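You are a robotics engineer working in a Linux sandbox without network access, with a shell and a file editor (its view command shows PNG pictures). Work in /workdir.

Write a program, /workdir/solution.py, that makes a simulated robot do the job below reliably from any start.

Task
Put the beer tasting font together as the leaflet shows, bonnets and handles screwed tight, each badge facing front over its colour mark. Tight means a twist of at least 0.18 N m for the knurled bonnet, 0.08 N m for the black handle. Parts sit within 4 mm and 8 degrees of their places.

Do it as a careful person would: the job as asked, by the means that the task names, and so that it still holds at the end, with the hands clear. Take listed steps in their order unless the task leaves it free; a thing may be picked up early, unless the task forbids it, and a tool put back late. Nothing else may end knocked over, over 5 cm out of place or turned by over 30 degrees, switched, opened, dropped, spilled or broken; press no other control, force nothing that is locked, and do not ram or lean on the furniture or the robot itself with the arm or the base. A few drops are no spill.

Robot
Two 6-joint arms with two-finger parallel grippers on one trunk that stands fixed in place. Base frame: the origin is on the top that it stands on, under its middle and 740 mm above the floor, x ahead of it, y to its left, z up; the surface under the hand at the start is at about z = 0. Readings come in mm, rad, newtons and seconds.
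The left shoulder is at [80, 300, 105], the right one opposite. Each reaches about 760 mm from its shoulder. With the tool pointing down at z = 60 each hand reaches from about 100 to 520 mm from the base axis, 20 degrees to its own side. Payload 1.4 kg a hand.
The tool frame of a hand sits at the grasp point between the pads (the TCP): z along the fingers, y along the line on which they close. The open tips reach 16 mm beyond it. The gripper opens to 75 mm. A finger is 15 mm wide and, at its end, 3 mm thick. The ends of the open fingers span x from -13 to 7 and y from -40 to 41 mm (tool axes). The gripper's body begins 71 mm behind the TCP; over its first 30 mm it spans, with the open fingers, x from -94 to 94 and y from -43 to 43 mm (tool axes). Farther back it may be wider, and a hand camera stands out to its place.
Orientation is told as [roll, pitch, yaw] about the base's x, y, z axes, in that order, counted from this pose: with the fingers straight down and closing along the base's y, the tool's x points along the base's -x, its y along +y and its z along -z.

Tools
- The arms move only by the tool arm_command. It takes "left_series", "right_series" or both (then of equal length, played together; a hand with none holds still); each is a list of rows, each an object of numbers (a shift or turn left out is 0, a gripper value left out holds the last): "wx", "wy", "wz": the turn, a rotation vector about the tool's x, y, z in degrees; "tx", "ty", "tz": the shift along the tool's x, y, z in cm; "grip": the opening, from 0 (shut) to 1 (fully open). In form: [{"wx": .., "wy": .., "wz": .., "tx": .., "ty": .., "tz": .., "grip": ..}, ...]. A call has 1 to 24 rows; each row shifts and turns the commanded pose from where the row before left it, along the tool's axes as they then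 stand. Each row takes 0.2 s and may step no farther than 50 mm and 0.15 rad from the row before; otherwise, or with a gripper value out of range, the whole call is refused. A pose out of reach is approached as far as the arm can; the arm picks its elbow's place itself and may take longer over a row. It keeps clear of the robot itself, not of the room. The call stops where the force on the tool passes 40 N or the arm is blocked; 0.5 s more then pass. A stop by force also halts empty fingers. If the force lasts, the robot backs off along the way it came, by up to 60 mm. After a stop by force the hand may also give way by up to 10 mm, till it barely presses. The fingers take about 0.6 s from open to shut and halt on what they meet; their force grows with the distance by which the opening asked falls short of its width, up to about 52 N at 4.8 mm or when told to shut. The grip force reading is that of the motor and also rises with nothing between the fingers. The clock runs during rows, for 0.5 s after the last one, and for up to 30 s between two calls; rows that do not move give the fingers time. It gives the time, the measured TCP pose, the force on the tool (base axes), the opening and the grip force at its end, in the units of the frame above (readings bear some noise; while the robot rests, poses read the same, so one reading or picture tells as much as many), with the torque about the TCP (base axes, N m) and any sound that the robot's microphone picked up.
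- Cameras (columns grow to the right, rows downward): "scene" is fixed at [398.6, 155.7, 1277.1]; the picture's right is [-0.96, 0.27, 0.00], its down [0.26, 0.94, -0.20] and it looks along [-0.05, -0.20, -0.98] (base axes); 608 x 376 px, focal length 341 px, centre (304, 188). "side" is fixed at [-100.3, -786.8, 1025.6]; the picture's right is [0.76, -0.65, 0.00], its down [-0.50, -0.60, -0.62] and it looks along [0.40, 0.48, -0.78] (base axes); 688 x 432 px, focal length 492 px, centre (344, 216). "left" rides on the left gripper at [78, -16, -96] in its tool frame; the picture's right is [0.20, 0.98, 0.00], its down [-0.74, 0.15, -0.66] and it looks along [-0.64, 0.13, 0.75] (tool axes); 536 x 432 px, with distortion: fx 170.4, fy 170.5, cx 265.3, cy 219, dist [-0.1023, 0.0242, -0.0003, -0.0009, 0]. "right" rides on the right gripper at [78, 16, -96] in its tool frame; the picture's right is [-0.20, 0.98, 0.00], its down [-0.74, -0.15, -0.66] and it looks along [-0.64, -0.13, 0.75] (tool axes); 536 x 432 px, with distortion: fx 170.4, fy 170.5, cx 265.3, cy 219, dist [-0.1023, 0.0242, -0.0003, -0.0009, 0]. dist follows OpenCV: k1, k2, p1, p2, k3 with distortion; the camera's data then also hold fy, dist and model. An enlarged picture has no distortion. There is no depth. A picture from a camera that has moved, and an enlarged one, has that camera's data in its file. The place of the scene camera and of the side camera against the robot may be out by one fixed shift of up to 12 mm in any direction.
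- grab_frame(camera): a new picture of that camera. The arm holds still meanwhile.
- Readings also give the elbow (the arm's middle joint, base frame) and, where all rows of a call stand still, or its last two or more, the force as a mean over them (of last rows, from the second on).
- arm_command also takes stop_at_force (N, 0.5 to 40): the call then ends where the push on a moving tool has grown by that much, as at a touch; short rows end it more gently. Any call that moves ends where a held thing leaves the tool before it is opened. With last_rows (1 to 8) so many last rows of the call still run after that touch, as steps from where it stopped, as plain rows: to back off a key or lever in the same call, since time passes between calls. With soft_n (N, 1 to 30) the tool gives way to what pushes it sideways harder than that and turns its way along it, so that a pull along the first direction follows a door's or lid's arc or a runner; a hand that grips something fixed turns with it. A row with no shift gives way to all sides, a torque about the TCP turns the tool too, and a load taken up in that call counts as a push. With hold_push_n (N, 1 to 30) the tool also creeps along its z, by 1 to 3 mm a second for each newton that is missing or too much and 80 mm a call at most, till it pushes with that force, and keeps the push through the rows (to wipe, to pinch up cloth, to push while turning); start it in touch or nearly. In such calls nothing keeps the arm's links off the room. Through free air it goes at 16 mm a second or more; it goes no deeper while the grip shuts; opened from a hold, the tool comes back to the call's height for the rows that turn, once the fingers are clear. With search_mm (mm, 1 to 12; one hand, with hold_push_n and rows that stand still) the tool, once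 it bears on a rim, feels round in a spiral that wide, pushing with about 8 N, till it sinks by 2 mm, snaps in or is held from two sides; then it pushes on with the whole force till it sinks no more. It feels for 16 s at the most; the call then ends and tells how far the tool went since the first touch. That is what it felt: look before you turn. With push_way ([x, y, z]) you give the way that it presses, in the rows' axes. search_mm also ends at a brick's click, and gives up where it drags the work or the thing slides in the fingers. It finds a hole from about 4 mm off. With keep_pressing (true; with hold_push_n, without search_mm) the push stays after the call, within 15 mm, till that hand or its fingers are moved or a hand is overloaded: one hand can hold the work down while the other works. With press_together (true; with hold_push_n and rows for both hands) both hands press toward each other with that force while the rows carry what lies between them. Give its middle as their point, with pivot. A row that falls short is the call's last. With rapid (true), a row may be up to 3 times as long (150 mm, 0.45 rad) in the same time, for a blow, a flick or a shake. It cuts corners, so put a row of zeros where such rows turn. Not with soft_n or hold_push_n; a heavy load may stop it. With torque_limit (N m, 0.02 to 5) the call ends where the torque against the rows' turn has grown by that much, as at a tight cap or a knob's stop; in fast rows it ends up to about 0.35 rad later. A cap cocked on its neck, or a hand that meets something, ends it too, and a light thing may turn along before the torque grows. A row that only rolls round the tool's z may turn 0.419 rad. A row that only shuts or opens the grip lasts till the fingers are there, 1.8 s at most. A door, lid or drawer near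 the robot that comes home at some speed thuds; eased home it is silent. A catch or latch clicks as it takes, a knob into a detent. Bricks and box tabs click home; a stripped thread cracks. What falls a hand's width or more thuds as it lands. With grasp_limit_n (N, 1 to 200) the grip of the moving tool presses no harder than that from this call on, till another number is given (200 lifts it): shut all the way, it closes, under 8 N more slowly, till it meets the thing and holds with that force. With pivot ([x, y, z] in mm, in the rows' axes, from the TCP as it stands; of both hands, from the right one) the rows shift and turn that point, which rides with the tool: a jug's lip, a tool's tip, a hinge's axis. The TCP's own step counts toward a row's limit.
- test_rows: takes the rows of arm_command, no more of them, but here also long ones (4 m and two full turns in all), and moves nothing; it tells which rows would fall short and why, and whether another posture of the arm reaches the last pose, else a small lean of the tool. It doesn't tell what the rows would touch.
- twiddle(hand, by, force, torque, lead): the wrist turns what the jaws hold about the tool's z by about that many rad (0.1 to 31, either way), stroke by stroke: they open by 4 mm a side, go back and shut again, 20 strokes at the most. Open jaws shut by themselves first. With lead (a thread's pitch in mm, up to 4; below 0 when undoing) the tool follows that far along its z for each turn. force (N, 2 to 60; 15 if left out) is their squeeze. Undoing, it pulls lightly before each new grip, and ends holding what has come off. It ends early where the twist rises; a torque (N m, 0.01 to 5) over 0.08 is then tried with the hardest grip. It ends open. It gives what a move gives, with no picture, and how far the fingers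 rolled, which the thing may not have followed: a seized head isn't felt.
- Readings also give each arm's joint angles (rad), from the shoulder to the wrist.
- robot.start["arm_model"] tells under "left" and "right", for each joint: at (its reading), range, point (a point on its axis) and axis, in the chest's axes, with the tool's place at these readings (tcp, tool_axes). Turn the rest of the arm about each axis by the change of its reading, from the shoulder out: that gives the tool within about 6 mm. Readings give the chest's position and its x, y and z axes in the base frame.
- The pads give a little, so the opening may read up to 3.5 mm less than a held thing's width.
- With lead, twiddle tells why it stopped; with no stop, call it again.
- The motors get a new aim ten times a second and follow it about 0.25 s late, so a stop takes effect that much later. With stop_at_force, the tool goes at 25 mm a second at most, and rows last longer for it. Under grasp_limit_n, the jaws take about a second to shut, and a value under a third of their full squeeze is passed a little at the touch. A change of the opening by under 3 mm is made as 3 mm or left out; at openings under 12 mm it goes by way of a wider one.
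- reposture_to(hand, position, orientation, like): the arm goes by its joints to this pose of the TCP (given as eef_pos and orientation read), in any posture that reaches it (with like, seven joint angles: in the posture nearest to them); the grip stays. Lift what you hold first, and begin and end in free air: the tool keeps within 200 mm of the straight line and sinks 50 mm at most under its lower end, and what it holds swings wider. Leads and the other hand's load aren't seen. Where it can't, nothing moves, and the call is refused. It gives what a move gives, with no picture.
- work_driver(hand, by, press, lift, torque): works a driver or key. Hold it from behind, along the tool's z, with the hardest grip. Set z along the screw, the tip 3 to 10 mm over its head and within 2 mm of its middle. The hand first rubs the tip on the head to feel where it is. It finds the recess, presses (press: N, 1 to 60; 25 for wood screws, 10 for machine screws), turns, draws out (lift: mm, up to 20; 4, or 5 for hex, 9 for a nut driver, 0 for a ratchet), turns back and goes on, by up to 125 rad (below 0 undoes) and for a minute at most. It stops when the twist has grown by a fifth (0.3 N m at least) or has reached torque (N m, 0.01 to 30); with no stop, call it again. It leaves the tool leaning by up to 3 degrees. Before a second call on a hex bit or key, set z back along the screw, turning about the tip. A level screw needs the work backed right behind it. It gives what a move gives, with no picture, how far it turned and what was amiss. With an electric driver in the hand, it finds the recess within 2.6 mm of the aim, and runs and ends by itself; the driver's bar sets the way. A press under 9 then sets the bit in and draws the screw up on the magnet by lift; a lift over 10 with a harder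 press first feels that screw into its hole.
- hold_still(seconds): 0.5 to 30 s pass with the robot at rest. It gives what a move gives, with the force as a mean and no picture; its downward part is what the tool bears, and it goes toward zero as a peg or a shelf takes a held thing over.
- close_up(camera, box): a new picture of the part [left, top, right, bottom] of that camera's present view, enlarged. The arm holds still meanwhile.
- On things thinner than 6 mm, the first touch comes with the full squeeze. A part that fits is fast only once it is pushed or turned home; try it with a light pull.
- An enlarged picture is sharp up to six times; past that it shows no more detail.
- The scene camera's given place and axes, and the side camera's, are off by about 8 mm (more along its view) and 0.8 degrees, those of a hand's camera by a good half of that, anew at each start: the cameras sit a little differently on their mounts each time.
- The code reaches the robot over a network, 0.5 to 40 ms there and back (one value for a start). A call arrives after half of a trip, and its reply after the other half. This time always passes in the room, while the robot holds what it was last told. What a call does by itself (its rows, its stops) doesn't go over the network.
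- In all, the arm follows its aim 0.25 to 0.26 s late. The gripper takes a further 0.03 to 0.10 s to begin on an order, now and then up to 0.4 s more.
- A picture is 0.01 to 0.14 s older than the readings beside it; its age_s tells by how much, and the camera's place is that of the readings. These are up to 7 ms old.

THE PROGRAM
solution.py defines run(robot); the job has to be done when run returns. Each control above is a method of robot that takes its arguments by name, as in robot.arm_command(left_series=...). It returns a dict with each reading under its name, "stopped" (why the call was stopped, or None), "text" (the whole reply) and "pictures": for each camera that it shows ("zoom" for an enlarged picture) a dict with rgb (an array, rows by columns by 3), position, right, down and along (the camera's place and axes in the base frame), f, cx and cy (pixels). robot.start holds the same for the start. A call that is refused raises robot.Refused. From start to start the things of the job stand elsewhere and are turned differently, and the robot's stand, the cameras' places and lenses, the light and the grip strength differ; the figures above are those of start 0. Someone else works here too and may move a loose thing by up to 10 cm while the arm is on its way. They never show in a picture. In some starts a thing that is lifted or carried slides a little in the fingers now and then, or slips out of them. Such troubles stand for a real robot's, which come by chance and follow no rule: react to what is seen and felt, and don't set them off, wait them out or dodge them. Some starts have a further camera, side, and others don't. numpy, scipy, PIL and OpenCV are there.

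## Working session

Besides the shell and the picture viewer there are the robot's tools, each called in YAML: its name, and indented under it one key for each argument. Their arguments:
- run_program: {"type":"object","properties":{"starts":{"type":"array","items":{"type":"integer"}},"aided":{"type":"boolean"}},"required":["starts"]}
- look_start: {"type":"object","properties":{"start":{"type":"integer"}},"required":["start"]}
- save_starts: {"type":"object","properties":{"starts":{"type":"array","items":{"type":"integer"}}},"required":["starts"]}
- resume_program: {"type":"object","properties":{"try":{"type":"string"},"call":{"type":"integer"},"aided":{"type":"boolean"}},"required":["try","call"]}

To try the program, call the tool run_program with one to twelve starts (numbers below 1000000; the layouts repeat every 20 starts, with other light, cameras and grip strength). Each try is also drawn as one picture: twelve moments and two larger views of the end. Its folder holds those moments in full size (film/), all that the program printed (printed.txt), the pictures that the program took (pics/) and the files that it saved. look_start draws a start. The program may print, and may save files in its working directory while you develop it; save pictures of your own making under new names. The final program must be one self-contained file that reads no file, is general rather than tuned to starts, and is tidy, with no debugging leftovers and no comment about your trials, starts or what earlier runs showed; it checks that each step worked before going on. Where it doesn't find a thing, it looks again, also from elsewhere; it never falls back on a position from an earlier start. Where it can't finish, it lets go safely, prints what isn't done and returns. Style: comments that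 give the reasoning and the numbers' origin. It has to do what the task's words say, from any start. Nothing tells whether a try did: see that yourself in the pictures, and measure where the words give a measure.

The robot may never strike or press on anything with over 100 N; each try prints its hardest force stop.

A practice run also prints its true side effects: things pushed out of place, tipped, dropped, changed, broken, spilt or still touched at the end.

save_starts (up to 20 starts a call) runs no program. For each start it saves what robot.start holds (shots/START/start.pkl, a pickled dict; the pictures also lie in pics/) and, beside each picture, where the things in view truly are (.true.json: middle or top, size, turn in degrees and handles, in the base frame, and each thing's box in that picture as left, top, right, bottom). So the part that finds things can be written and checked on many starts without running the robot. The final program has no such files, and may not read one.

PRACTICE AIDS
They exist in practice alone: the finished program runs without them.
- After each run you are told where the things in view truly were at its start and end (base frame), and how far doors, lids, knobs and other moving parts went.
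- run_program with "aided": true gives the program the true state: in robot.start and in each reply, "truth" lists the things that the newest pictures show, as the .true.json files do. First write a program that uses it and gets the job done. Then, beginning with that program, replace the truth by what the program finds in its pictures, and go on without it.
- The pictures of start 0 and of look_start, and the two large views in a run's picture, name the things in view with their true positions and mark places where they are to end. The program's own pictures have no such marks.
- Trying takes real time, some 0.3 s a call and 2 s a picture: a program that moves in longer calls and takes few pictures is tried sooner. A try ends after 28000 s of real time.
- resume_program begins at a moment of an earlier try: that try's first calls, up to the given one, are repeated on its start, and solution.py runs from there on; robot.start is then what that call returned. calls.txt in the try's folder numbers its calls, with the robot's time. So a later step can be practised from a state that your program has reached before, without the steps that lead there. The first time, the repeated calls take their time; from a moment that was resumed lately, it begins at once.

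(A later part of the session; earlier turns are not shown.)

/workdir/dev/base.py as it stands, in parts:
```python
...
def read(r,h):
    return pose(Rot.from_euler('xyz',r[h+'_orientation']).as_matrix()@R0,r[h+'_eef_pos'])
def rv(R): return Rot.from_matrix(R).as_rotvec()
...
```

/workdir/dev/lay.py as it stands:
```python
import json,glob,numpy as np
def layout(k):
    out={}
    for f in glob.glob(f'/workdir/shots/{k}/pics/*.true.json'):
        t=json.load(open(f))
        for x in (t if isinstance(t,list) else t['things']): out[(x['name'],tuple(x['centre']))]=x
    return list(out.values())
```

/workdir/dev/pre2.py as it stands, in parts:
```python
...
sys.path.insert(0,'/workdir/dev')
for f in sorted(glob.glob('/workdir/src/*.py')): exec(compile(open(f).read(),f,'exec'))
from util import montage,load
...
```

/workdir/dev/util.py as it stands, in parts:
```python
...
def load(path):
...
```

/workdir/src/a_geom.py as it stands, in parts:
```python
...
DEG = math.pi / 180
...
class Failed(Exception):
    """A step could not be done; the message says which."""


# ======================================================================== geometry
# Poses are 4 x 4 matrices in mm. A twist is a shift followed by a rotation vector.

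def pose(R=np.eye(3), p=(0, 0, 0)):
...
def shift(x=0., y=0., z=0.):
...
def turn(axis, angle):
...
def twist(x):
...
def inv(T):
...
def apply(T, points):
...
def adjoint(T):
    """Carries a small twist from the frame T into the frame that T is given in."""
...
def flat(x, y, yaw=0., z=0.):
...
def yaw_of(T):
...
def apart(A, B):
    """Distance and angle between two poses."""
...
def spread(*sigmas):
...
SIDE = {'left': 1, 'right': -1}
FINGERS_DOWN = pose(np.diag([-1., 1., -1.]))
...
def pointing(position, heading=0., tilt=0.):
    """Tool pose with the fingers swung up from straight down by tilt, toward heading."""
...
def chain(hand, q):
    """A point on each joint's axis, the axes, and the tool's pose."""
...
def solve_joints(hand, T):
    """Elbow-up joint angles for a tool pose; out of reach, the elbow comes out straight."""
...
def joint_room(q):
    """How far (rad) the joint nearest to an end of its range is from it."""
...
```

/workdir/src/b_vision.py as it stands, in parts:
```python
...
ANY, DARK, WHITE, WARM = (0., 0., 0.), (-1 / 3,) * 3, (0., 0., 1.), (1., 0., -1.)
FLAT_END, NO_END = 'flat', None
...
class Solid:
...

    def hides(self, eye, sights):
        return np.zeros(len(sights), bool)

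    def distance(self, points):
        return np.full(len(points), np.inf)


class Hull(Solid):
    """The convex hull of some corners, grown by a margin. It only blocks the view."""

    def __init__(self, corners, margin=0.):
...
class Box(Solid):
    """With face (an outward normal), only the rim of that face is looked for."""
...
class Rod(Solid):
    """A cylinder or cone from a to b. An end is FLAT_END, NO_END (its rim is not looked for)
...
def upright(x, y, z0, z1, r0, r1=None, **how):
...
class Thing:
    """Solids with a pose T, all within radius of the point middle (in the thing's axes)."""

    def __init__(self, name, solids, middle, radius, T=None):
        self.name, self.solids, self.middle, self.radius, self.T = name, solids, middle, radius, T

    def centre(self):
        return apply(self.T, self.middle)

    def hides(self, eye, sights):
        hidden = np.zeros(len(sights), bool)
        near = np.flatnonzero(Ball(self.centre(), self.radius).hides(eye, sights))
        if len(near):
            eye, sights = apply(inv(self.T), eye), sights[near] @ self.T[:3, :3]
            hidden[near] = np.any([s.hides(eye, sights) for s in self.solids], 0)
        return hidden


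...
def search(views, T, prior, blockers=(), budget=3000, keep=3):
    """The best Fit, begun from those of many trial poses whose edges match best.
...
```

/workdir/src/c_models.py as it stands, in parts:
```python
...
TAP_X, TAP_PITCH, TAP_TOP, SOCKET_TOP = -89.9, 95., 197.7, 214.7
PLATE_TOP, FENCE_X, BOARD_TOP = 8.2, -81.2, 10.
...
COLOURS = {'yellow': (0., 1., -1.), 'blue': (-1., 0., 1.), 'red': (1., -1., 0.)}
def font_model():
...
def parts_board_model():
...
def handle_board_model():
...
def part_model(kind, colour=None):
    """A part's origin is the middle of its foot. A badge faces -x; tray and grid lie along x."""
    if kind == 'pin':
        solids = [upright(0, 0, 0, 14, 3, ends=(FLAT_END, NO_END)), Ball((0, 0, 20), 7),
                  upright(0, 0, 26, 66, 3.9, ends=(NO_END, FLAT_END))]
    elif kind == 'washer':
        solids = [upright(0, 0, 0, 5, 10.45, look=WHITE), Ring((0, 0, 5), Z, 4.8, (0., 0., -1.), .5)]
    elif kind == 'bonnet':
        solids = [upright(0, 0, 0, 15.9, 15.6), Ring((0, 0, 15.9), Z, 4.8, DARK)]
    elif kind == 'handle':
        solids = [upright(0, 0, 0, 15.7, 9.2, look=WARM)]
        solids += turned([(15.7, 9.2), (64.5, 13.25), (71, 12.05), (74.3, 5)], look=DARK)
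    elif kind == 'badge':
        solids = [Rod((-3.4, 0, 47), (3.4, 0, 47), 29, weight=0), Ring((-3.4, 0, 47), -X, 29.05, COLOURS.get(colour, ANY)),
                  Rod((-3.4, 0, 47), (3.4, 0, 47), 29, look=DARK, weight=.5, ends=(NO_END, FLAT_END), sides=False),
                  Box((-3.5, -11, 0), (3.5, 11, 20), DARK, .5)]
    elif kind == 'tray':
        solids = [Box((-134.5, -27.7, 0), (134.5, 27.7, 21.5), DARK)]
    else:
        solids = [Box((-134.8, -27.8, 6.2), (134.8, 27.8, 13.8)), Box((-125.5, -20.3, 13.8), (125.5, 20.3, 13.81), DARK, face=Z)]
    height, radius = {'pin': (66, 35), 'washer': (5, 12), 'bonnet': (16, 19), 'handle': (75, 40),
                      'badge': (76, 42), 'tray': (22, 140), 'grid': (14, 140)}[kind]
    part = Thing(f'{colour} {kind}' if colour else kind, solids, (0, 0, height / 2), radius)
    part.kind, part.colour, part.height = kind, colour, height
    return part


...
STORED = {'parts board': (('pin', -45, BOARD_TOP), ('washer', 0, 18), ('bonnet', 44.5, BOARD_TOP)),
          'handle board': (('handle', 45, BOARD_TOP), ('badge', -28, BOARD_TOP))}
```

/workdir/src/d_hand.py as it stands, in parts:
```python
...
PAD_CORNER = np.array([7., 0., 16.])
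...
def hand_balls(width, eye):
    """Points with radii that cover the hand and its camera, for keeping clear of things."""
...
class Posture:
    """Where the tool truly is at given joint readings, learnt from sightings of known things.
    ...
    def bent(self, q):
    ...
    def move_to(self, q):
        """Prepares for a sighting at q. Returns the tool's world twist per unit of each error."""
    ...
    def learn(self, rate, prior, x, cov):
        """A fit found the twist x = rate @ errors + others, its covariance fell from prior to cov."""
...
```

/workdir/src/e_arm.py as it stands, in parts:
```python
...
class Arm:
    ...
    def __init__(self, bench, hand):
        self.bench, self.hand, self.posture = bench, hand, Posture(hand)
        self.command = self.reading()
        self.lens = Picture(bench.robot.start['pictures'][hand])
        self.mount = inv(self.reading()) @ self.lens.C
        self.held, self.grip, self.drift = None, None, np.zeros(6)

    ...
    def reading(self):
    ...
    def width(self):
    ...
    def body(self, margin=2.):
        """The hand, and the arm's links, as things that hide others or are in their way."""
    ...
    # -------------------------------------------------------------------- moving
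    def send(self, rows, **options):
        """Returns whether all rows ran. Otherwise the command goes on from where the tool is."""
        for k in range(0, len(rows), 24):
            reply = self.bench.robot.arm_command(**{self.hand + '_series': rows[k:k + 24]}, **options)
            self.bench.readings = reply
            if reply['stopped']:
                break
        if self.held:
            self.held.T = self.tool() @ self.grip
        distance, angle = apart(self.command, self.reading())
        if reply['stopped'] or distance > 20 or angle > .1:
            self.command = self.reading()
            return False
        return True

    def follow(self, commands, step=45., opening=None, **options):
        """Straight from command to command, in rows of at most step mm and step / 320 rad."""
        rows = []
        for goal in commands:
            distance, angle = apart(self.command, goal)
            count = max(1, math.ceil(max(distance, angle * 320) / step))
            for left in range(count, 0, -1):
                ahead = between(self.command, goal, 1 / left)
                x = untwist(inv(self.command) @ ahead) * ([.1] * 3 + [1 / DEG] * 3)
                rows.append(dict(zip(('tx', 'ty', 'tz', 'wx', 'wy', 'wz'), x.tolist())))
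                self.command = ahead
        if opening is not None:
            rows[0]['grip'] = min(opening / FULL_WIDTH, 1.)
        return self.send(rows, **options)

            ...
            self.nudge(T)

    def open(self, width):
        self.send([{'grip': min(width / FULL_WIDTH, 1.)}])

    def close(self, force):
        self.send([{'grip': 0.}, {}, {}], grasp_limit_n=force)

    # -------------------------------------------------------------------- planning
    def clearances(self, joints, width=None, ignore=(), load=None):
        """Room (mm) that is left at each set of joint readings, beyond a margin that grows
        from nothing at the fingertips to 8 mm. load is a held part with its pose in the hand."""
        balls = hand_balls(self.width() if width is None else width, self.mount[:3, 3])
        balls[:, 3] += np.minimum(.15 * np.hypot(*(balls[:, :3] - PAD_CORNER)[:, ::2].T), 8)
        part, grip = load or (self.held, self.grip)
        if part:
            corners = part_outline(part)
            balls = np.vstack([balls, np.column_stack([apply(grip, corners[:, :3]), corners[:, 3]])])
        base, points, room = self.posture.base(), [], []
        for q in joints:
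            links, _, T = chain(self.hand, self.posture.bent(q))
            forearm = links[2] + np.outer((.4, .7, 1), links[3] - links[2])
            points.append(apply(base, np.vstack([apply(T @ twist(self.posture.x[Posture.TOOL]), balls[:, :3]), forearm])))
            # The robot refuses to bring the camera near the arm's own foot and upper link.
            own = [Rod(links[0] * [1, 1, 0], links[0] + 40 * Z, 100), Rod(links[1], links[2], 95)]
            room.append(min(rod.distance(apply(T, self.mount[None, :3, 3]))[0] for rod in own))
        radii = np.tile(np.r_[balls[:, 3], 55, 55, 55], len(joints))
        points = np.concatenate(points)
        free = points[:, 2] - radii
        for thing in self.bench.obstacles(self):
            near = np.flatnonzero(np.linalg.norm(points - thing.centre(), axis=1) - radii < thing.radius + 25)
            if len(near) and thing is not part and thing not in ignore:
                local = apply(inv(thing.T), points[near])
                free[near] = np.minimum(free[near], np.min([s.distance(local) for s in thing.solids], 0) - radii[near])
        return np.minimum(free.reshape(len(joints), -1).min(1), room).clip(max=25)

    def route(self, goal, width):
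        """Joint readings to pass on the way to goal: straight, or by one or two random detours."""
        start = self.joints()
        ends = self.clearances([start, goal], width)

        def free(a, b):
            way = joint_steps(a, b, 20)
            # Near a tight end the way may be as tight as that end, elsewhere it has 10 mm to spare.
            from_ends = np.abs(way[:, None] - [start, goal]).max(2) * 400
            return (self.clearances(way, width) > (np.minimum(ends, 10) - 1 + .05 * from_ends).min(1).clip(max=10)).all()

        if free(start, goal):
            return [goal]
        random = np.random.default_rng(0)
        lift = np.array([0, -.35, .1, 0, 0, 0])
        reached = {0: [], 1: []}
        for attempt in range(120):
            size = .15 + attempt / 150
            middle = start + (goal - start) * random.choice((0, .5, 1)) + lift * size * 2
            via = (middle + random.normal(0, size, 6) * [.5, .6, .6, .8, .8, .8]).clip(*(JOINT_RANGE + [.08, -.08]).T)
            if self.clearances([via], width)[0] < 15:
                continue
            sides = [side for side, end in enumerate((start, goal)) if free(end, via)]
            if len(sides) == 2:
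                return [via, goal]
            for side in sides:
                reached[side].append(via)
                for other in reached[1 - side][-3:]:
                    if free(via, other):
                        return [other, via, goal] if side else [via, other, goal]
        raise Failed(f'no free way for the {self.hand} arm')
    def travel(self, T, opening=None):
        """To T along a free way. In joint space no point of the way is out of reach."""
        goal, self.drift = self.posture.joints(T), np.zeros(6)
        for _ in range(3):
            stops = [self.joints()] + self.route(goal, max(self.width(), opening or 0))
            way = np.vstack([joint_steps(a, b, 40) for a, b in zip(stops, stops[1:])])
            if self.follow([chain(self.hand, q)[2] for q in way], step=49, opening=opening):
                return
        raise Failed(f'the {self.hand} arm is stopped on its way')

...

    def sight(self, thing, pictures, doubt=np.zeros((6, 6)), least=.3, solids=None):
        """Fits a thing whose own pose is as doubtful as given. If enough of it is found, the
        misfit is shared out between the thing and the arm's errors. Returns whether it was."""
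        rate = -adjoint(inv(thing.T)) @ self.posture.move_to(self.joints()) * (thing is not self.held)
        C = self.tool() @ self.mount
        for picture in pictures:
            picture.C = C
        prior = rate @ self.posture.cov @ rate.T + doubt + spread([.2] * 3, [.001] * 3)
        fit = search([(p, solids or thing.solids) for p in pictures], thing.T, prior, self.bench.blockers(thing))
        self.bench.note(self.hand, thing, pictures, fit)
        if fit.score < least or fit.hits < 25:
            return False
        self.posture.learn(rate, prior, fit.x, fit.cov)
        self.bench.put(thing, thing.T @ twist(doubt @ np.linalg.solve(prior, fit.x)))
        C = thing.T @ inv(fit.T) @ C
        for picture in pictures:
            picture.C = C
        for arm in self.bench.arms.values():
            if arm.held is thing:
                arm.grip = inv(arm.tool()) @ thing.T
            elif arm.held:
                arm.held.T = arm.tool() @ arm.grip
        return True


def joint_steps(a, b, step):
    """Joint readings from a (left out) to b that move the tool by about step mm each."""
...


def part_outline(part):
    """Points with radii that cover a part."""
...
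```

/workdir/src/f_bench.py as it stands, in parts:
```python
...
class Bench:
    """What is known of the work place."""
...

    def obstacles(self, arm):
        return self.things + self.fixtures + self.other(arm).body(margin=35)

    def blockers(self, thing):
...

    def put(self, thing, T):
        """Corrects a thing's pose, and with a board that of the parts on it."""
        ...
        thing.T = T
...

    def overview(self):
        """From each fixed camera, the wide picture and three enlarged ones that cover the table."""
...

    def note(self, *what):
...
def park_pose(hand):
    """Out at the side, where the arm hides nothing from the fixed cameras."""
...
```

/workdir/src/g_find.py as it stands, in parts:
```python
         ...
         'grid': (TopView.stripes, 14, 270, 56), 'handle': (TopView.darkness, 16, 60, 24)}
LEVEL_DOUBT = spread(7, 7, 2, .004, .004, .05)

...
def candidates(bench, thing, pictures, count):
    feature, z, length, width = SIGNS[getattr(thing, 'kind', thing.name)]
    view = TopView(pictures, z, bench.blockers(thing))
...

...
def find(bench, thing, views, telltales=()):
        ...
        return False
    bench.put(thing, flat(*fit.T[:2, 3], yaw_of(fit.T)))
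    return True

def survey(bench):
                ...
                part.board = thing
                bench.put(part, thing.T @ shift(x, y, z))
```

View /tmp/a.png

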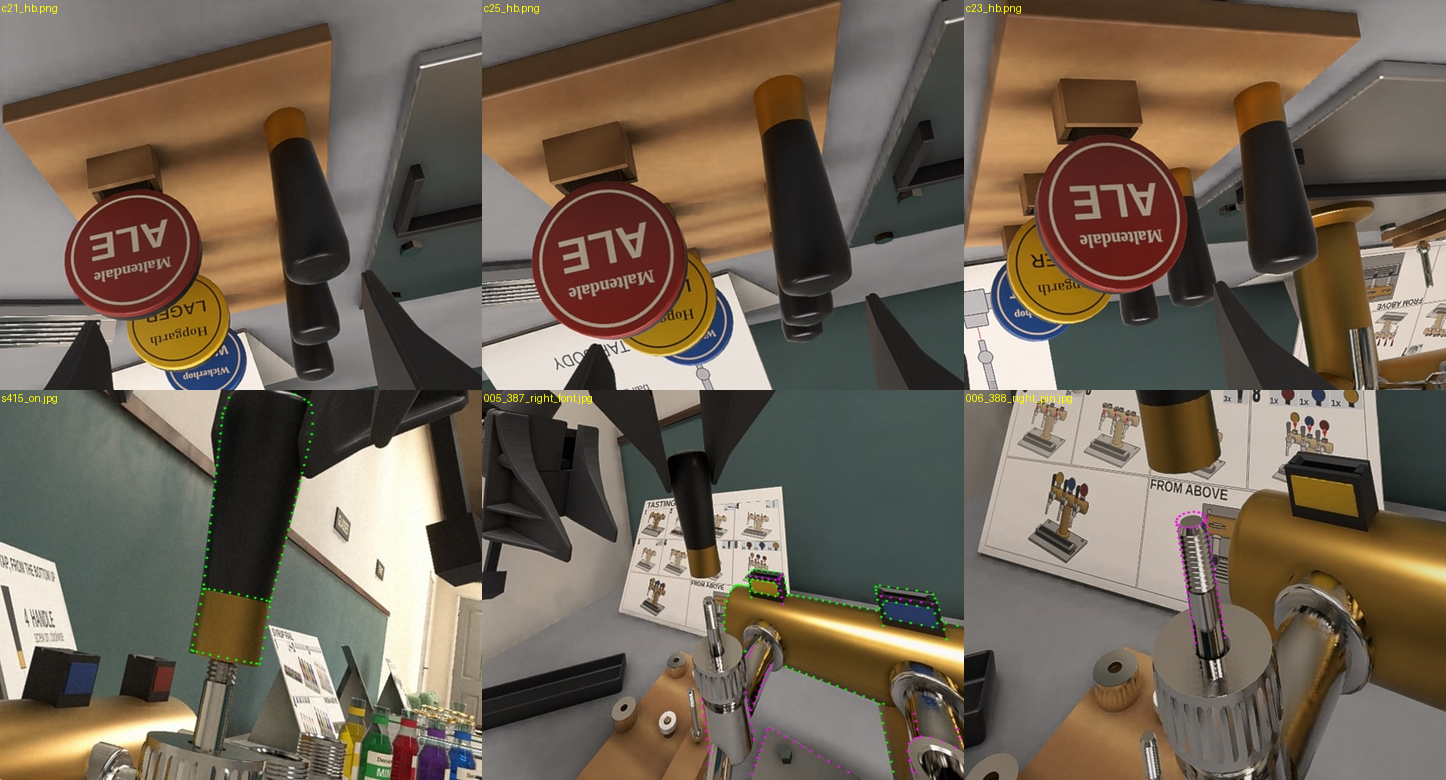

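```bash
cd /workdir; cp -r src /tmp/src_old; python - <<'E'
import re
def sub(path,a,b,n=1):
    s=open(path).read(); assert a in s,(path,a); open(path,'w').write(s.replace(a,b,n))
sub('src/a_geom.py','''    """A step could not be done; the message says which."""
''','''    """A step could not be done; the message says which."""


class Lost(Failed):
    """The part is not where it was believed to be, and has to be looked for."""
''')
sub('src/b_vision.py','''    """Solids with a pose T, all within radius of the point middle (in the thing's axes)."""
''','''    """Solids with a pose T, all within radius of the point middle (in the thing's axes).
    doubt is the covariance of the twist by which T may be wrong."""

    kind = board = None
''')
sub('src/b_vision.py','''middle, radius, T

''','''middle, radius, T
        self.doubt = np.zeros((6, 6))

''')
sub('src/b_vision.py','''    def hides(self, eye, sights):
        hidden = np.zeros(len(sights), bool)
        near''','''    def distance(self, points):
        local = apply(inv(self.T), points)
        return np.min([solid.distance(local) for solid in self.solids], 0)

    def hides(self, eye, sights):
        hidden = np.zeros(len(sights), bool)
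        near''')
s=open('src/c_models.py').read()
a=s.index("        solids = [Rod((-3.4, 0, 47)");b=s.index("    elif kind == 'tray'")
s=s[:a]+'''        solids = [Rod((-3.4, 0, 47), (3.4, 0, 47), 29, look=COLOURS.get(colour, ANY)),
                  Box((-3.5, -11, 0), (3.5, 11, 20), DARK, .5)]
'''+s[b:]
s=s.replace("upright(0, 0, 26, 66, 3.9, ends=(NO_END, FLAT_END))]","upright(0, 0, 26, 64.5, 3.9, ends=(NO_END, NO_END)), upright(0, 0, 64.5, 66, 3.9, 2.8, ends=(NO_END, FLAT_END))]")
s=s.replace("    part.kind, part.colour, part.height = kind, colour, height\n","    part.kind, part.colour, part.height = kind, colour, height\n")
open('src/c_models.py','w').write(s)

s=open('src/e_arm.py').read()
a=s.index("    def send(self");b=s.index("    def follow(")
s=s[:a]+'''    def send(self, rows, **options):
        """Returns whether all rows ran. Otherwise the command goes on from where the tool is."""
        for k in range(0, len(rows), 24):
            reply = self.bench.robot.arm_command(**{self.hand + '_series': rows[k:k + 24]}, **options)
            self.bench.readings = reply
            if reply['stopped']:
                break
        distance, angle = apart(self.command, self.reading())
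        done = not reply['stopped'] and distance < 25 and angle < .2
        if not done:
            self.command = self.reading()
        if self.held:
            self.held.T = self.tool() @ self.grip
            if not self.feels(self.held_width):
                part, self.held = self.held, None
                raise Lost(f'the {part.name} slipped out of the fingers')
        return done

    def feels(self, width):
        """Whether the shut fingers hold something that wide; the pads give by up to 3.5 mm."""
        return max(width - 4, width / 3) < self.width() < width + 3

'''+s[b:]
a=s.index("    # -------------------------------------------------------------------- planning");b=s.index("    def route(")
s=s[:a]+'''    # -------------------------------------------------------------------- planning
    def gaps(self, joints, width, things, load=None):
        """For each set of joint readings, the gap (mm) between each point of the hand and the
        nearest of the things or the table; also the points' heights and their distances from
        the fingertips. load is a held part."""
        balls = hand_balls(width, self.mount[:3, 3])
        levers = np.hypot(*(balls[:, :3] - PAD_CORNER)[:, ::2].T)
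        if load:
            outline = part_outline(load)
            balls = np.vstack([balls, np.column_stack([apply(self.grip, outline[:, :3]), outline[:, 3]])])
        base, points, own = self.posture.base(), [], []
        for q in joints:
            links, _, T = chain(self.hand, self.posture.bent(q))
            forearm = links[2] + np.outer((.4, .7, 1), links[3] - links[2])
            hand = apply(T @ twist(self.posture.x[Posture.TOOL]), balls[:, :3])
            points.append(apply(base, np.vstack([hand, forearm])))
            # The robot refuses to bring the camera near the arm's own foot and upper link.
            rods = [Rod(links[0] * [1, 1, 0], links[0] + 40 * Z, 100), Rod(links[1], links[2], 95)]
            own.append(min(rod.distance(apply(T, self.mount[None, :3, 3]))[0] for rod in rods))
        levers = np.r_[levers, np.zeros(len(balls) - len(levers)), [200] * 3]
        radii, points = np.tile(np.r_[balls[:, 3], [55] * 3], len(joints)), np.concatenate(points)
        heights = points[:, 2] - radii
        gaps = heights.copy()
        for thing in things:
            near = np.flatnonzero(np.linalg.norm(points - thing.centre(), axis=1) - radii < thing.radius + 30)
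            if len(near):
                gaps[near] = np.minimum(gaps[near], thing.distance(points[near]) - radii[near])
        gaps = gaps.reshape(len(joints), -1)
        gaps[:, -1] = np.minimum(gaps[:, -1], np.array(own) + 8)
        return gaps, heights.reshape(gaps.shape), levers

    def ease(self, poses, width, ignore=None):
        """How well the arm can take these poses for fine work: from 0 (barely) to 1, or below 0.
        The fingertips are placed to half a millimetre, the far parts of the hand to a centimetre."""
        joints = []
        for T in poses:
            joints.append(self.posture.joints(T))
            if joint_room(joints[-1]) < .04:
                return -1.
        gaps, _, levers = self.gaps(joints, width, [t for t in self.bench.obstacles() if t is not ignore])
        room = (min(map(joint_room, joints)) - .04) / .2
        return min(room, (gaps / (.5 + np.minimum(.1 * levers, 12))).min() - .4, 1.)

    def clearances(self, joints, width):
        """Room (mm) for travelling, beyond a margin that grows from the fingertips to 8 mm.
        Unknown loose parts are up to 76 mm high, so the table counts as that much higher."""
        things = [t for t in self.bench.obstacles() if t is not self.held] + self.bench.other(self).body(margin=35)
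        gaps, heights, levers = self.gaps(joints, width, things, self.held)
        return np.column_stack([(gaps - np.minimum(.15 * levers, 8)).min(1), heights.min(1) - 76])

'''+s[b:]
s=s.replace('''            from_ends = np.abs(way[:, None] - [start, goal]).max(2) * 400
            return (self.clearances(way, width) > (np.minimum(ends, 10) - 1 + .05 * from_ends).min(1).clip(max=10)).all()''','''            from_ends = np.abs(way[:, None] - [start, goal]).max(2, keepdims=True) * 400
            needed = (np.minimum(ends, 10) - [1, 8] + .05 * from_ends).min(1).clip(max=10)
            return (self.clearances(way, width) > needed).all()''')
s=s.replace("if self.clearances([via], width)[0] < 15:","if self.clearances([via], width).min() < 15:")
s=s.replace('''        self.held, self.grip, self.drift = None, None, np.zeros(6)''','''        self.held, self.grip, self.held_width, self.drift = None, None, 0., np.zeros(6)''')
s=s.replace('''    def open(self, width):
''','''    def open(self, width):
        self.held = None
''')
s=s.replace('''        """To T along a free way. In joint space no point of the way is out of reach."""
''','''        """To T along a free way. In joint space no point of the way is out of reach."""
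''')
a=s.index("    def sight(");b=s.index("def joint_steps")
s=s[:a]+'''    def sight(self, thing, pictures, least=.35):
        """Fits a thing. If the share least of its edges is found, the misfit is shared out
        between the thing's pose and the arm's errors. Returns whether it was."""
        rate = -adjoint(inv(thing.T)) @ self.posture.move_to(self.joints()) * (thing is not self.held)
        C = self.tool() @ self.mount
        for picture in pictures:
            picture.C = C
        prior = rate @ self.posture.cov @ rate.T + thing.doubt + spread([.2] * 3, [.001] * 3)
        fit = search([(p, thing.solids) for p in pictures], thing.T, prior, self.bench.blockers(thing))
        self.bench.note(self.hand, thing, pictures, fit)
        if fit.score < least or fit.hits < 20:
            return False
        self.posture.learn(rate, prior, fit.x, fit.cov)
        gain = thing.doubt @ np.linalg.inv(prior)
        self.bench.put(thing, thing.T @ twist(gain @ fit.x), thing.doubt - gain @ (prior - fit.cov) @ gain.T)
        C = thing.T @ inv(fit.T) @ C
        for picture in pictures:
            picture.C = C
        if thing is self.held:
            self.grip = inv(self.tool()) @ thing.T
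        elif self.held:
            self.held.T = self.tool() @ self.grip
        return True


'''+s[b:]
open('src/e_arm.py','w').write(s)

s=open('src/f_bench.py').read()
s=s.replace('''    def obstacles(self, arm):
        return self.things + self.fixtures + self.other(arm).body(margin=35)
''','''    def obstacles(self):
        return self.things + self.fixtures
''')
a=s.index("    def put(");b=s.index("    def overview")
s=s[:a]+'''    def put(self, thing, T, doubt=None):
        """Corrects a thing's pose, and with a board that of the parts on it."""
        for part in self.things:
            if part.board is thing:
                part.T = T @ inv(thing.T) @ part.T
        thing.T, thing.doubt = T, thing.doubt if doubt is None else doubt
        if thing not in self.things:
            self.things.append(thing)

    def clear_for(self, arm):
        """One arm works at a time; the other waits at the side."""
        other = self.other(arm)
        if apart(other.tool(), park_pose(other.hand))[0] > 60:
            other.travel(park_pose(other.hand))

'''+s[b:]
open('src/f_bench.py','w').write(s)
sub('src/g_find.py',"SIGNS[getattr(thing, 'kind', thing.name)]","SIGNS[thing.kind or thing.name]")
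sub('src/g_find.py',"    bench.put(thing, flat(*fit.T[:2, 3], yaw_of(fit.T)))\n    return True","    bench.put(thing, flat(*fit.T[:2, 3], yaw_of(fit.T)), spread(3, 3, .3, .002, .002, .015))\n    return True")
sub('src/g_find.py',"bench.put(part, thing.T @ shift(x, y, z))","bench.put(part, thing.T @ shift(x, y, z), STORED_DOUBT)")
sub('src/g_find.py',"LEVEL_DOUBT =","STORED_DOUBT = spread(1.5, 1.5, .5, .01, .01, .01)\nLEVEL_DOUBT =")
E
cat > src/h_plan.py <<'E'


# ======================================================================== choosing grasps

class Grasp:
    """The tool's pose G in a part's axes, the width held there, the opening to come with,
    the squeeze (N), and what speaks against it."""

    def __init__(self, G, width, opening, force, cost):
        self.G, self.width, self.opening, self.force, self.cost = G, width, opening, force, cost


def cornered(point, heading, tilt):
    """The tilted tool with the lowest corner of its fingertips at the point."""
    return pointing(point, heading, tilt) @ shift(*-PAD_CORNER)


# Round parts are held from the side, since the wrist cannot point straight down as high up as
# the taps. Width, opening, squeeze, and ways to hold: the tilts (degrees from the axis), the
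# height of the fingertips' corner, how far it reaches past the axis, and the cost. The later
# ways serve for parts that lie on the table.
ROUND = {'pin': (7.8, 30, 20, [((35, 45, 55), 40, 1.5, 0), ((60, 70), 42, -1, .5), ((80, 90), 42, 3, .5)]),
         'washer': (20.9, 38, 15, [((35, 45, 55), -1.5, .5, 0), ((25, 35, 40), .9, .5, .5)]),
         'bonnet': (31.2, 50, 25, [((30, 37, 45, 55), 3, 2, 0), ((60, 75, 90), 1.5, 5, .5)]),
         'handle': (26.5, 50, 25, [((45, 52, 60), 50, 7, 0), ((60, 66, 72), 52, 5, .3), ((80, 90), 56, 8, .5)])}


def list_grasps(kind):
    if kind in ROUND:
        *squeeze, ways = ROUND[kind]
        return [Grasp(cornered((past, 0, height), 0, tilt * DEG), *squeeze, cost)
                for tilts, height, past, cost in ways for tilt in tilts]
    if kind == 'badge':
        disc = shift(z=47)
        faces = [Grasp(disc @ pointing((0, 0, 0), way * 90 * DEG, tilt * DEG) @ shift(z=-6), 7, 32, 30, 0)
                 for way in (1, -1) for tilt in (30, 40, 50, 60, 70, 80)]
        rims = [Grasp(disc @ turn(X, roll * DEG) @ pointing((0, 0, 0), 0, tilt * DEG) @ shift(z=-8), 58, 75, 30, 0)
                for roll in range(-60, 61, 15) for tilt in (0, 10, 20, 30, 40, 50)]
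        return faces + rims
    if kind == 'tray':
        return [Grasp(cornered((0, way * 26.7, 8), 0, tilt * DEG), 2, 26, 50, 0) for way in (1, -1) for tilt in (5, 20, 35)]
    return [Grasp(cornered((x, 0, 2.5), 0, tilt * DEG), 55.6, 75, 60, cost)
            for x, tilt, cost in ((-122, 45, 0), (-126, 43, .1), (0, 5, .3), (0, 25, .3))]


def symmetries(kind):
    """The turns about its own z that leave a part as it was."""
    count = 24 if kind in ROUND else 1 if kind == 'badge' else 2
    return [turn(Z, 2 * math.pi * k / count) for k in range(count)]


def hover_height(part, T):
    """How far the tool at T has to rise for the fingertips to clear the part."""
    outline = part_outline(part)
    top = (apply(part.T, outline[:, :3])[:, 2] + outline[:, 3]).max()
    return max(top - apply(T, PAD_CORNER)[2] + 12, 25.)


class Stop:
    """A pose T in which a part is picked up or put down. On the way down it first meets
    something at the height entry above T."""

    def __init__(self, part, T, entry=0.):
        self.part, self.T, self.entry, self.known = part, T, entry, {}

    def best(self, arm, grasp):
        """The ease of the grasp here, and the part's pose among its likes that gives it."""
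        if (arm, grasp) not in self.known:
            options = [(-1., self.T)]
            for T in (self.T @ S for S in symmetries(self.part.kind)):
                tool = T @ grasp.G
                if tool[2, 2] < .05 and joint_room(solve_joints(arm.hand, tool)) > -.1:
                    lifts = np.linspace(0, max(self.entry + 30, 50), 3)
                    ease = arm.ease([shift(z=lift) @ tool for lift in lifts], grasp.opening, self.part)
                    # Of two that are as easy, the one with the straighter wrist.
                    options.append((ease - .05 * np.abs(arm.posture.joints(tool)[4:]).sum() * (ease > .2), T))
            self.known[arm, grasp] = max(options, key=lambda option: option[0])
        return self.known[arm, grasp]


class Carry:
    """One way to take a part from one stop to another."""

    def __init__(self, arm, grasp, start, end):
        self.arm, self.grasp, self.end = arm, grasp, end
        self.ease, self.start_T = start.best(arm, grasp)
        if self.ease > 0:
            other, self.end_T = end.best(arm, grasp)
            self.ease = min(self.ease, other)
        self.merit = self.ease / (1 + 4 * grasp.cost)


def best_carry(bench, grasps, start, end):
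    carry = max((Carry(arm, grasp, start, end) for arm in bench.arms.values() for grasp in grasps),
                key=lambda carry: carry.merit)
    return carry if carry.ease > 0 else None
E
cat > dev/off.py <<'E'
import glob,pickle,sys,time,os
exec(''.join(open(f).read() for f in sorted(glob.glob('/workdir/src/*.py'))))
exec(open('/workdir/dev/lay.py').read())
np.set_printoptions(precision=2, suppress=True, linewidth=200)
FONTS=[(442,-125),(427,-139),(408,-250),(421,-143),(438,-167),(468,-143),(378,-94),(365,-88),(436,-45),(409,-162),(396,-79),(387,-67),(448,-147),(439,-55),(460,-140),(452,-12),(440,-55),(429,-142),(335,-81),(430,-118)]
class Rb: pass
def fake(k):
    r=Rb();r.start=pickle.load(open(f'/workdir/shots/{k}/start.pkl','rb'));b=Bench(r);b.readings=dict(r.start)
    for h in SIDE: setp(b,h,park_pose(h))
    b.font=font_model();b.put(b.font,flat(*FONTS[k]))
    L=layout(k);g=lambda n:[x for x in L if n in x['name'] and 'board' not in x['name']]
    P=lambda x,d=0:flat(*x['centre'][:2],(x['yaw']+d)*DEG)
    pin=min(g('pin'),key=lambda x:x['centre'][0])
    for m,T in ((parts_board_model(),P(pin,90)@shift(75,45)),(handle_board_model(),P(g('yellow')[0],90)@shift(0,28))):
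        b.put(m,T)
        for kind,y,z in STORED[m.name]:
            for x in (-75,0,75):
                p=part_model(kind);p.board=m;b.put(p,T@shift(x,y,z))
    for n in ('tray','grid'): b.put(part_model(n),P(g(n)[0]))
    for x in L:
        if 'leaflet' in x['name'] or 'card' in x['name']: b.cards=getattr(b,'cards',[])+[x]
    return b
def parts(b,kind): return [t for t in b.things if t.kind==kind]
def setp(b,h,T):
    b.readings[h+'_eef_pos']=T[:3,3];b.readings[h+'_orientation']=Rotation.from_matrix((T@FINGERS_DOWN)[:3,:3]).as_euler('xyz');b.arms[h].command=T
class Upk(pickle.Unpickler):
    def persistent_load(s,k): return None if k=='robot' else globals()[k]
def ld(p): return Upk(open(p,'rb')).load()
E
cat > dev/p1.py <<'E'
exec(open('/workdir/dev/off.py').read())
for k in map(int,sys.argv[1:]):
    b=fake(k);F=b.font.T;t0=time.time();out=[]
    def do(p,T,entry):
        gs=list_grasps(p.kind);s,e=Stop(p,p.T),Stop(p,F@T,entry);c=best_carry(b,gs,s,e)
        if c: out.append(f'{p.kind[:2]}:{c.arm.hand[0]}{gs.index(c.grasp)}={c.ease:.1f}')
        else: out.append(f'{p.kind[:2]}:NONE(end '+' '.join(f'{h[0]}{max(e.best(a,g)[0] for g in gs):.1f}' for h,a in b.arms.items())+')')
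        p.board=None;b.put(p,F@T)
    tr=parts(b,'tray')[0];do(tr,flat(-141.5,0,math.pi/2,PLATE_TOP),10);tr.T=F@flat(-109.3,0,math.pi/2,PLATE_TOP)
    do(parts(b,'grid')[0],flat(-109.3,0,math.pi/2,28),2)
    for kind,z,en in (('pin',172,26),('washer',202,36),('bonnet',194.8,43),('handle',227.5,10.5)):
        for p,y in zip(parts(b,kind),(-95,0,95) if kind!='handle' else (95,0,-95)): do(p,shift(TAP_X,y,z),en)
    bs=parts(b,'badge')
    for p,y in ((bs[1],95),(bs[2],0),(bs[0],-95)): do(p,shift(0,y,199),16)
    print(k,' '.join(out),f'{time.time()-t0:.0f}s',flush=True)
E
export OMP_NUM_THREADS=1 OPENBLAS_NUM_THREADS=1; (python dev/p1.py 0 1 2 3 4 5 6 7 8 9 > /tmp/o1 2>&1 & python dev/p1.py 10 11 12 13 14 15 16 17 18 19 > /tmp/o2 2>&1; wait); cat /tmp/o1 /tmp/o2
```

```text
0 tr:l4=0.2 gr:NONE(end l0.4 r-1.0) pi:r0=0.9 pi:l2=1.0 pi:l1=1.0 wa:r0=1.0 wa:r1=0.9 wa:l1=0.9 bo:r1=1.0 bo:r1=0.8 bo:l2=0.7 ha:r1=0.9 ha:r1=1.0 ha:r1=1.0 ba:r58=0.1 ba:NONE(end l-0.7 r0.5) ba:r34=0.4 11s
1 tr:l4=0.2 gr:NONE(end l0.4 r-0.5) pi:r1=1.0 pi:r0=1.0 pi:l1=1.0 wa:r1=0.9 wa:r0=1.0 wa:l1=1.0 bo:r1=1.0 bo:r1=1.0 bo:r1=0.9 ha:l2=1.0 ha:r1=1.0 ha:r1=1.0 ba:r56=0.6 ba:r56=0.6 ba:r34=0.2 12s
2 tr:l5=0.1 gr:NONE(end l0.4 r-1.0) pi:r1=1.0 pi:r1=0.9 pi:r1=0.9 wa:r1=1.0 wa:r1=1.0 wa:r0=0.7 bo:r1=0.9 bo:r1=0.9 bo:r1=0.9 ha:r1=0.9 ha:r1=1.0 ha:r1=1.0 ba:r58=0.2 ba:NONE(end l-1.0 r0.3) ba:r34=0.4 11s
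3 tr:l4=0.2 gr:NONE(end l0.1 r-1.0) pi:r1=1.0 pi:l2=1.0 pi:l1=1.0 wa:r1=0.9 wa:r0=1.0 wa:l1=0.9 bo:r1=1.0 bo:r1=1.0 bo:l2=0.8 ha:r1=1.0 ha:r1=1.0 ha:r1=1.0 ba:r56=0.6 ba:r56=0.6 ba:r34=0.4 10s
4 tr:l4=0.2 gr:NONE(end l-0.8 r-1.0) pi:r1=1.0 pi:l2=1.0 pi:r1=1.0 wa:r1=1.0 wa:r1=1.0 wa:l1=0.9 bo:r1=1.0 bo:r2=0.4 bo:l2=0.6 ha:l2=1.0 ha:r1=1.0 ha:r2=0.7 ba:r58=0.1 ba:r56=0.1 ba:r34=0.3 9s
5 tr:l4=0.2 gr:NONE(end l0.4 r-0.1) pi:r1=1.0 pi:l2=1.0 pi:l1=1.0 wa:r0=1.0 wa:r0=1.0 wa:l1=0.9 bo:r1=1.0 bo:r1=1.0 bo:l2=0.7 ha:r1=1.0 ha:r1=1.0 ha:r1=1.0 ba:r58=0.2 ba:NONE(end l-0.7 r0.2) ba:r34=0.4 13s
6 tr:l3=0.2 gr:NONE(end l0.4 r-1.0) pi:l2=1.0 pi:l1=1.0 pi:l1=1.0 wa:r1=0.9 wa:l1=1.0 wa:l1=0.9 bo:r1=0.9 bo:r1=1.0 bo:l1=1.0 ha:l1=1.0 ha:r1=1.0 ha:r1=1.0 ba:r56=0.5 ba:r56=0.5 ba:r56=0.2 13s
7 tr:l3=0.2 gr:NONE(end l0.4 r-1.0) pi:l2=1.0 pi:l1=1.0 pi:l1=1.0 wa:r1=1.0 wa:l1=0.9 wa:l0=1.0 bo:r1=0.8 bo:r1=0.8 bo:l1=1.0 ha:l1=1.0 ha:r1=1.0 ha:r1=1.0 ba:r56=0.5 ba:r56=0.5 ba:r56=0.5 13s
8 tr:l3=0.2 gr:NONE(end l0.3 r-1.0) pi:r1=1.0 pi:l1=1.0 pi:l1=1.0 wa:r0=1.0 wa:r1=0.9 wa:l0=0.9 bo:r1=1.0 bo:l2=0.7 bo:l1=1.0 ha:r1=1.0 ha:r1=1.0 ha:r1=1.0 ba:r58=0.1 ba:r56=0.5 ba:r56=0.5 13s
9 tr:l4=0.2 gr:r1=0.1 pi:r1=1.0 pi:r1=1.0 pi:l1=1.0 wa:r1=1.0 wa:r0=0.9 wa:r0=1.0 bo:r1=0.9 bo:r1=1.0 bo:r1=1.0 ha:r1=1.0 ha:r1=1.0 ha:r1=1.0 ba:r58=0.1 ba:NONE(end l-0.7 r0.5) ba:r34=0.4 13s
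10 tr:l3=0.2 gr:NONE(end l0.4 r-0.6) pi:l2=1.0 pi:l1=1.0 pi:l1=1.0 wa:r1=1.0 wa:r1=0.9 wa:l0=0.9 bo:r1=1.0 bo:l2=0.7 bo:l1=1.0 ha:l1=1.0 ha:r1=1.0 ha:r1=1.0 ba:r56=0.5 ba:r56=0.5 ba:r57=0.1 11s
11 tr:l3=0.2 gr:NONE(end l-0.8 r-1.0) pi:r1=1.0 pi:r0=1.0 pi:l1=1.0 wa:r1=0.9 wa:l1=1.0 wa:l0=1.0 bo:r1=1.0 bo:l2=0.7 bo:l1=1.0 ha:l1=1.0 ha:r1=1.0 ha:r1=0.9 ba:r56=0.5 ba:r56=0.5 ba:NONE(end l-0.7 r0.5) 11s
12 tr:l4=0.2 gr:NONE(end l0.4 r-1.0) pi:r1=1.0 pi:r1=1.0 pi:l1=1.0 wa:r1=1.0 wa:r0=1.0 wa:l1=0.9 bo:r1=1.0 bo:r1=1.0 bo:r1=0.9 ha:r1=1.0 ha:r1=1.0 ha:r1=0.9 ba:r56=0.3 ba:r56=0.1 ba:r34=0.3 12s
13 tr:l3=0.2 gr:NONE(end l0.4 r-1.0) pi:r1=1.0 pi:r1=1.0 pi:l1=1.0 wa:r0=1.0 wa:l1=1.0 wa:l1=0.9 bo:r1=1.0 bo:l2=0.7 bo:l1=1.0 ha:r1=1.0 ha:r1=1.0 ha:r1=1.0 ba:r58=0.2 ba:r56=0.5 ba:r56=0.6 10s
14 tr:l4=0.2 gr:NONE(end l0.2 r-1.0) pi:r1=1.0 pi:l2=1.0 pi:l1=1.0 wa:r0=1.0 wa:r0=1.0 wa:l1=0.9 bo:r1=1.0 bo:r1=1.0 bo:l2=0.8 ha:r1=1.0 ha:r1=1.0 ha:r1=1.0 ba:r58=0.2 ba:NONE(end l-0.7 r0.4) ba:r34=0.4 11s
15 tr:l3=0.2 gr:NONE(end l0.4 r-1.0) pi:r1=1.0 pi:l1=1.0 pi:l1=1.0 wa:r1=1.0 wa:l1=1.0 wa:l0=0.9 bo:r2=0.7 bo:l2=0.7 bo:l1=1.0 ha:l1=1.0 ha:r1=1.0 ha:r1=0.9 ba:l22=0.2 ba:r56=0.5 ba:r56=0.5 13s
16 tr:l3=0.2 gr:NONE(end l0.4 r-0.7) pi:l2=1.0 pi:l1=1.0 pi:l1=1.0 wa:r0=1.0 wa:l1=1.0 wa:l1=0.9 bo:r1=1.0 bo:l2=0.7 bo:l1=1.0 ha:l1=1.0 ha:r1=1.0 ha:r1=1.0 ba:l20=0.5 ba:r56=0.5 ba:NONE(end l-0.7 r0.5) 13s
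17 tr:l4=0.1 gr:NONE(end l0.3 r-0.3) pi:r1=1.0 pi:l2=1.0 pi:l1=1.0 wa:r1=1.0 wa:r0=1.0 wa:l1=1.0 bo:r1=1.0 bo:r1=1.0 bo:l2=0.7 ha:r1=0.9 ha:r1=1.0 ha:r1=1.0 ba:r58=0.2 ba:NONE(end l-0.7 r0.6) ba:r34=0.4 14s
18 tr:l3=0.2 gr:r1=0.1 pi:r1=1.0 pi:l1=1.0 pi:l1=1.0 wa:r0=0.5 wa:l1=1.0 wa:l0=1.0 bo:r1=0.6 bo:r1=0.9 bo:l1=1.0 ha:r1=0.9 ha:r1=1.0 ha:r1=1.0 ba:r56=0.5 ba:r56=0.5 ba:r57=0.1 13s
19 tr:l4=0.2 gr:NONE(end l0.2 r-1.0) pi:r1=1.0 pi:l2=1.0 pi:l1=1.0 wa:r0=0.9 wa:r0=1.0 wa:l1=0.9 bo:r1=1.0 bo:r1=1.0 bo:l2=0.7 ha:r1=1.0 ha:r1=1.0 ha:r2=0.6 ba:r58=0.2 ba:NONE(end l-0.1 r0.6) ba:r34=0.4 13s
```

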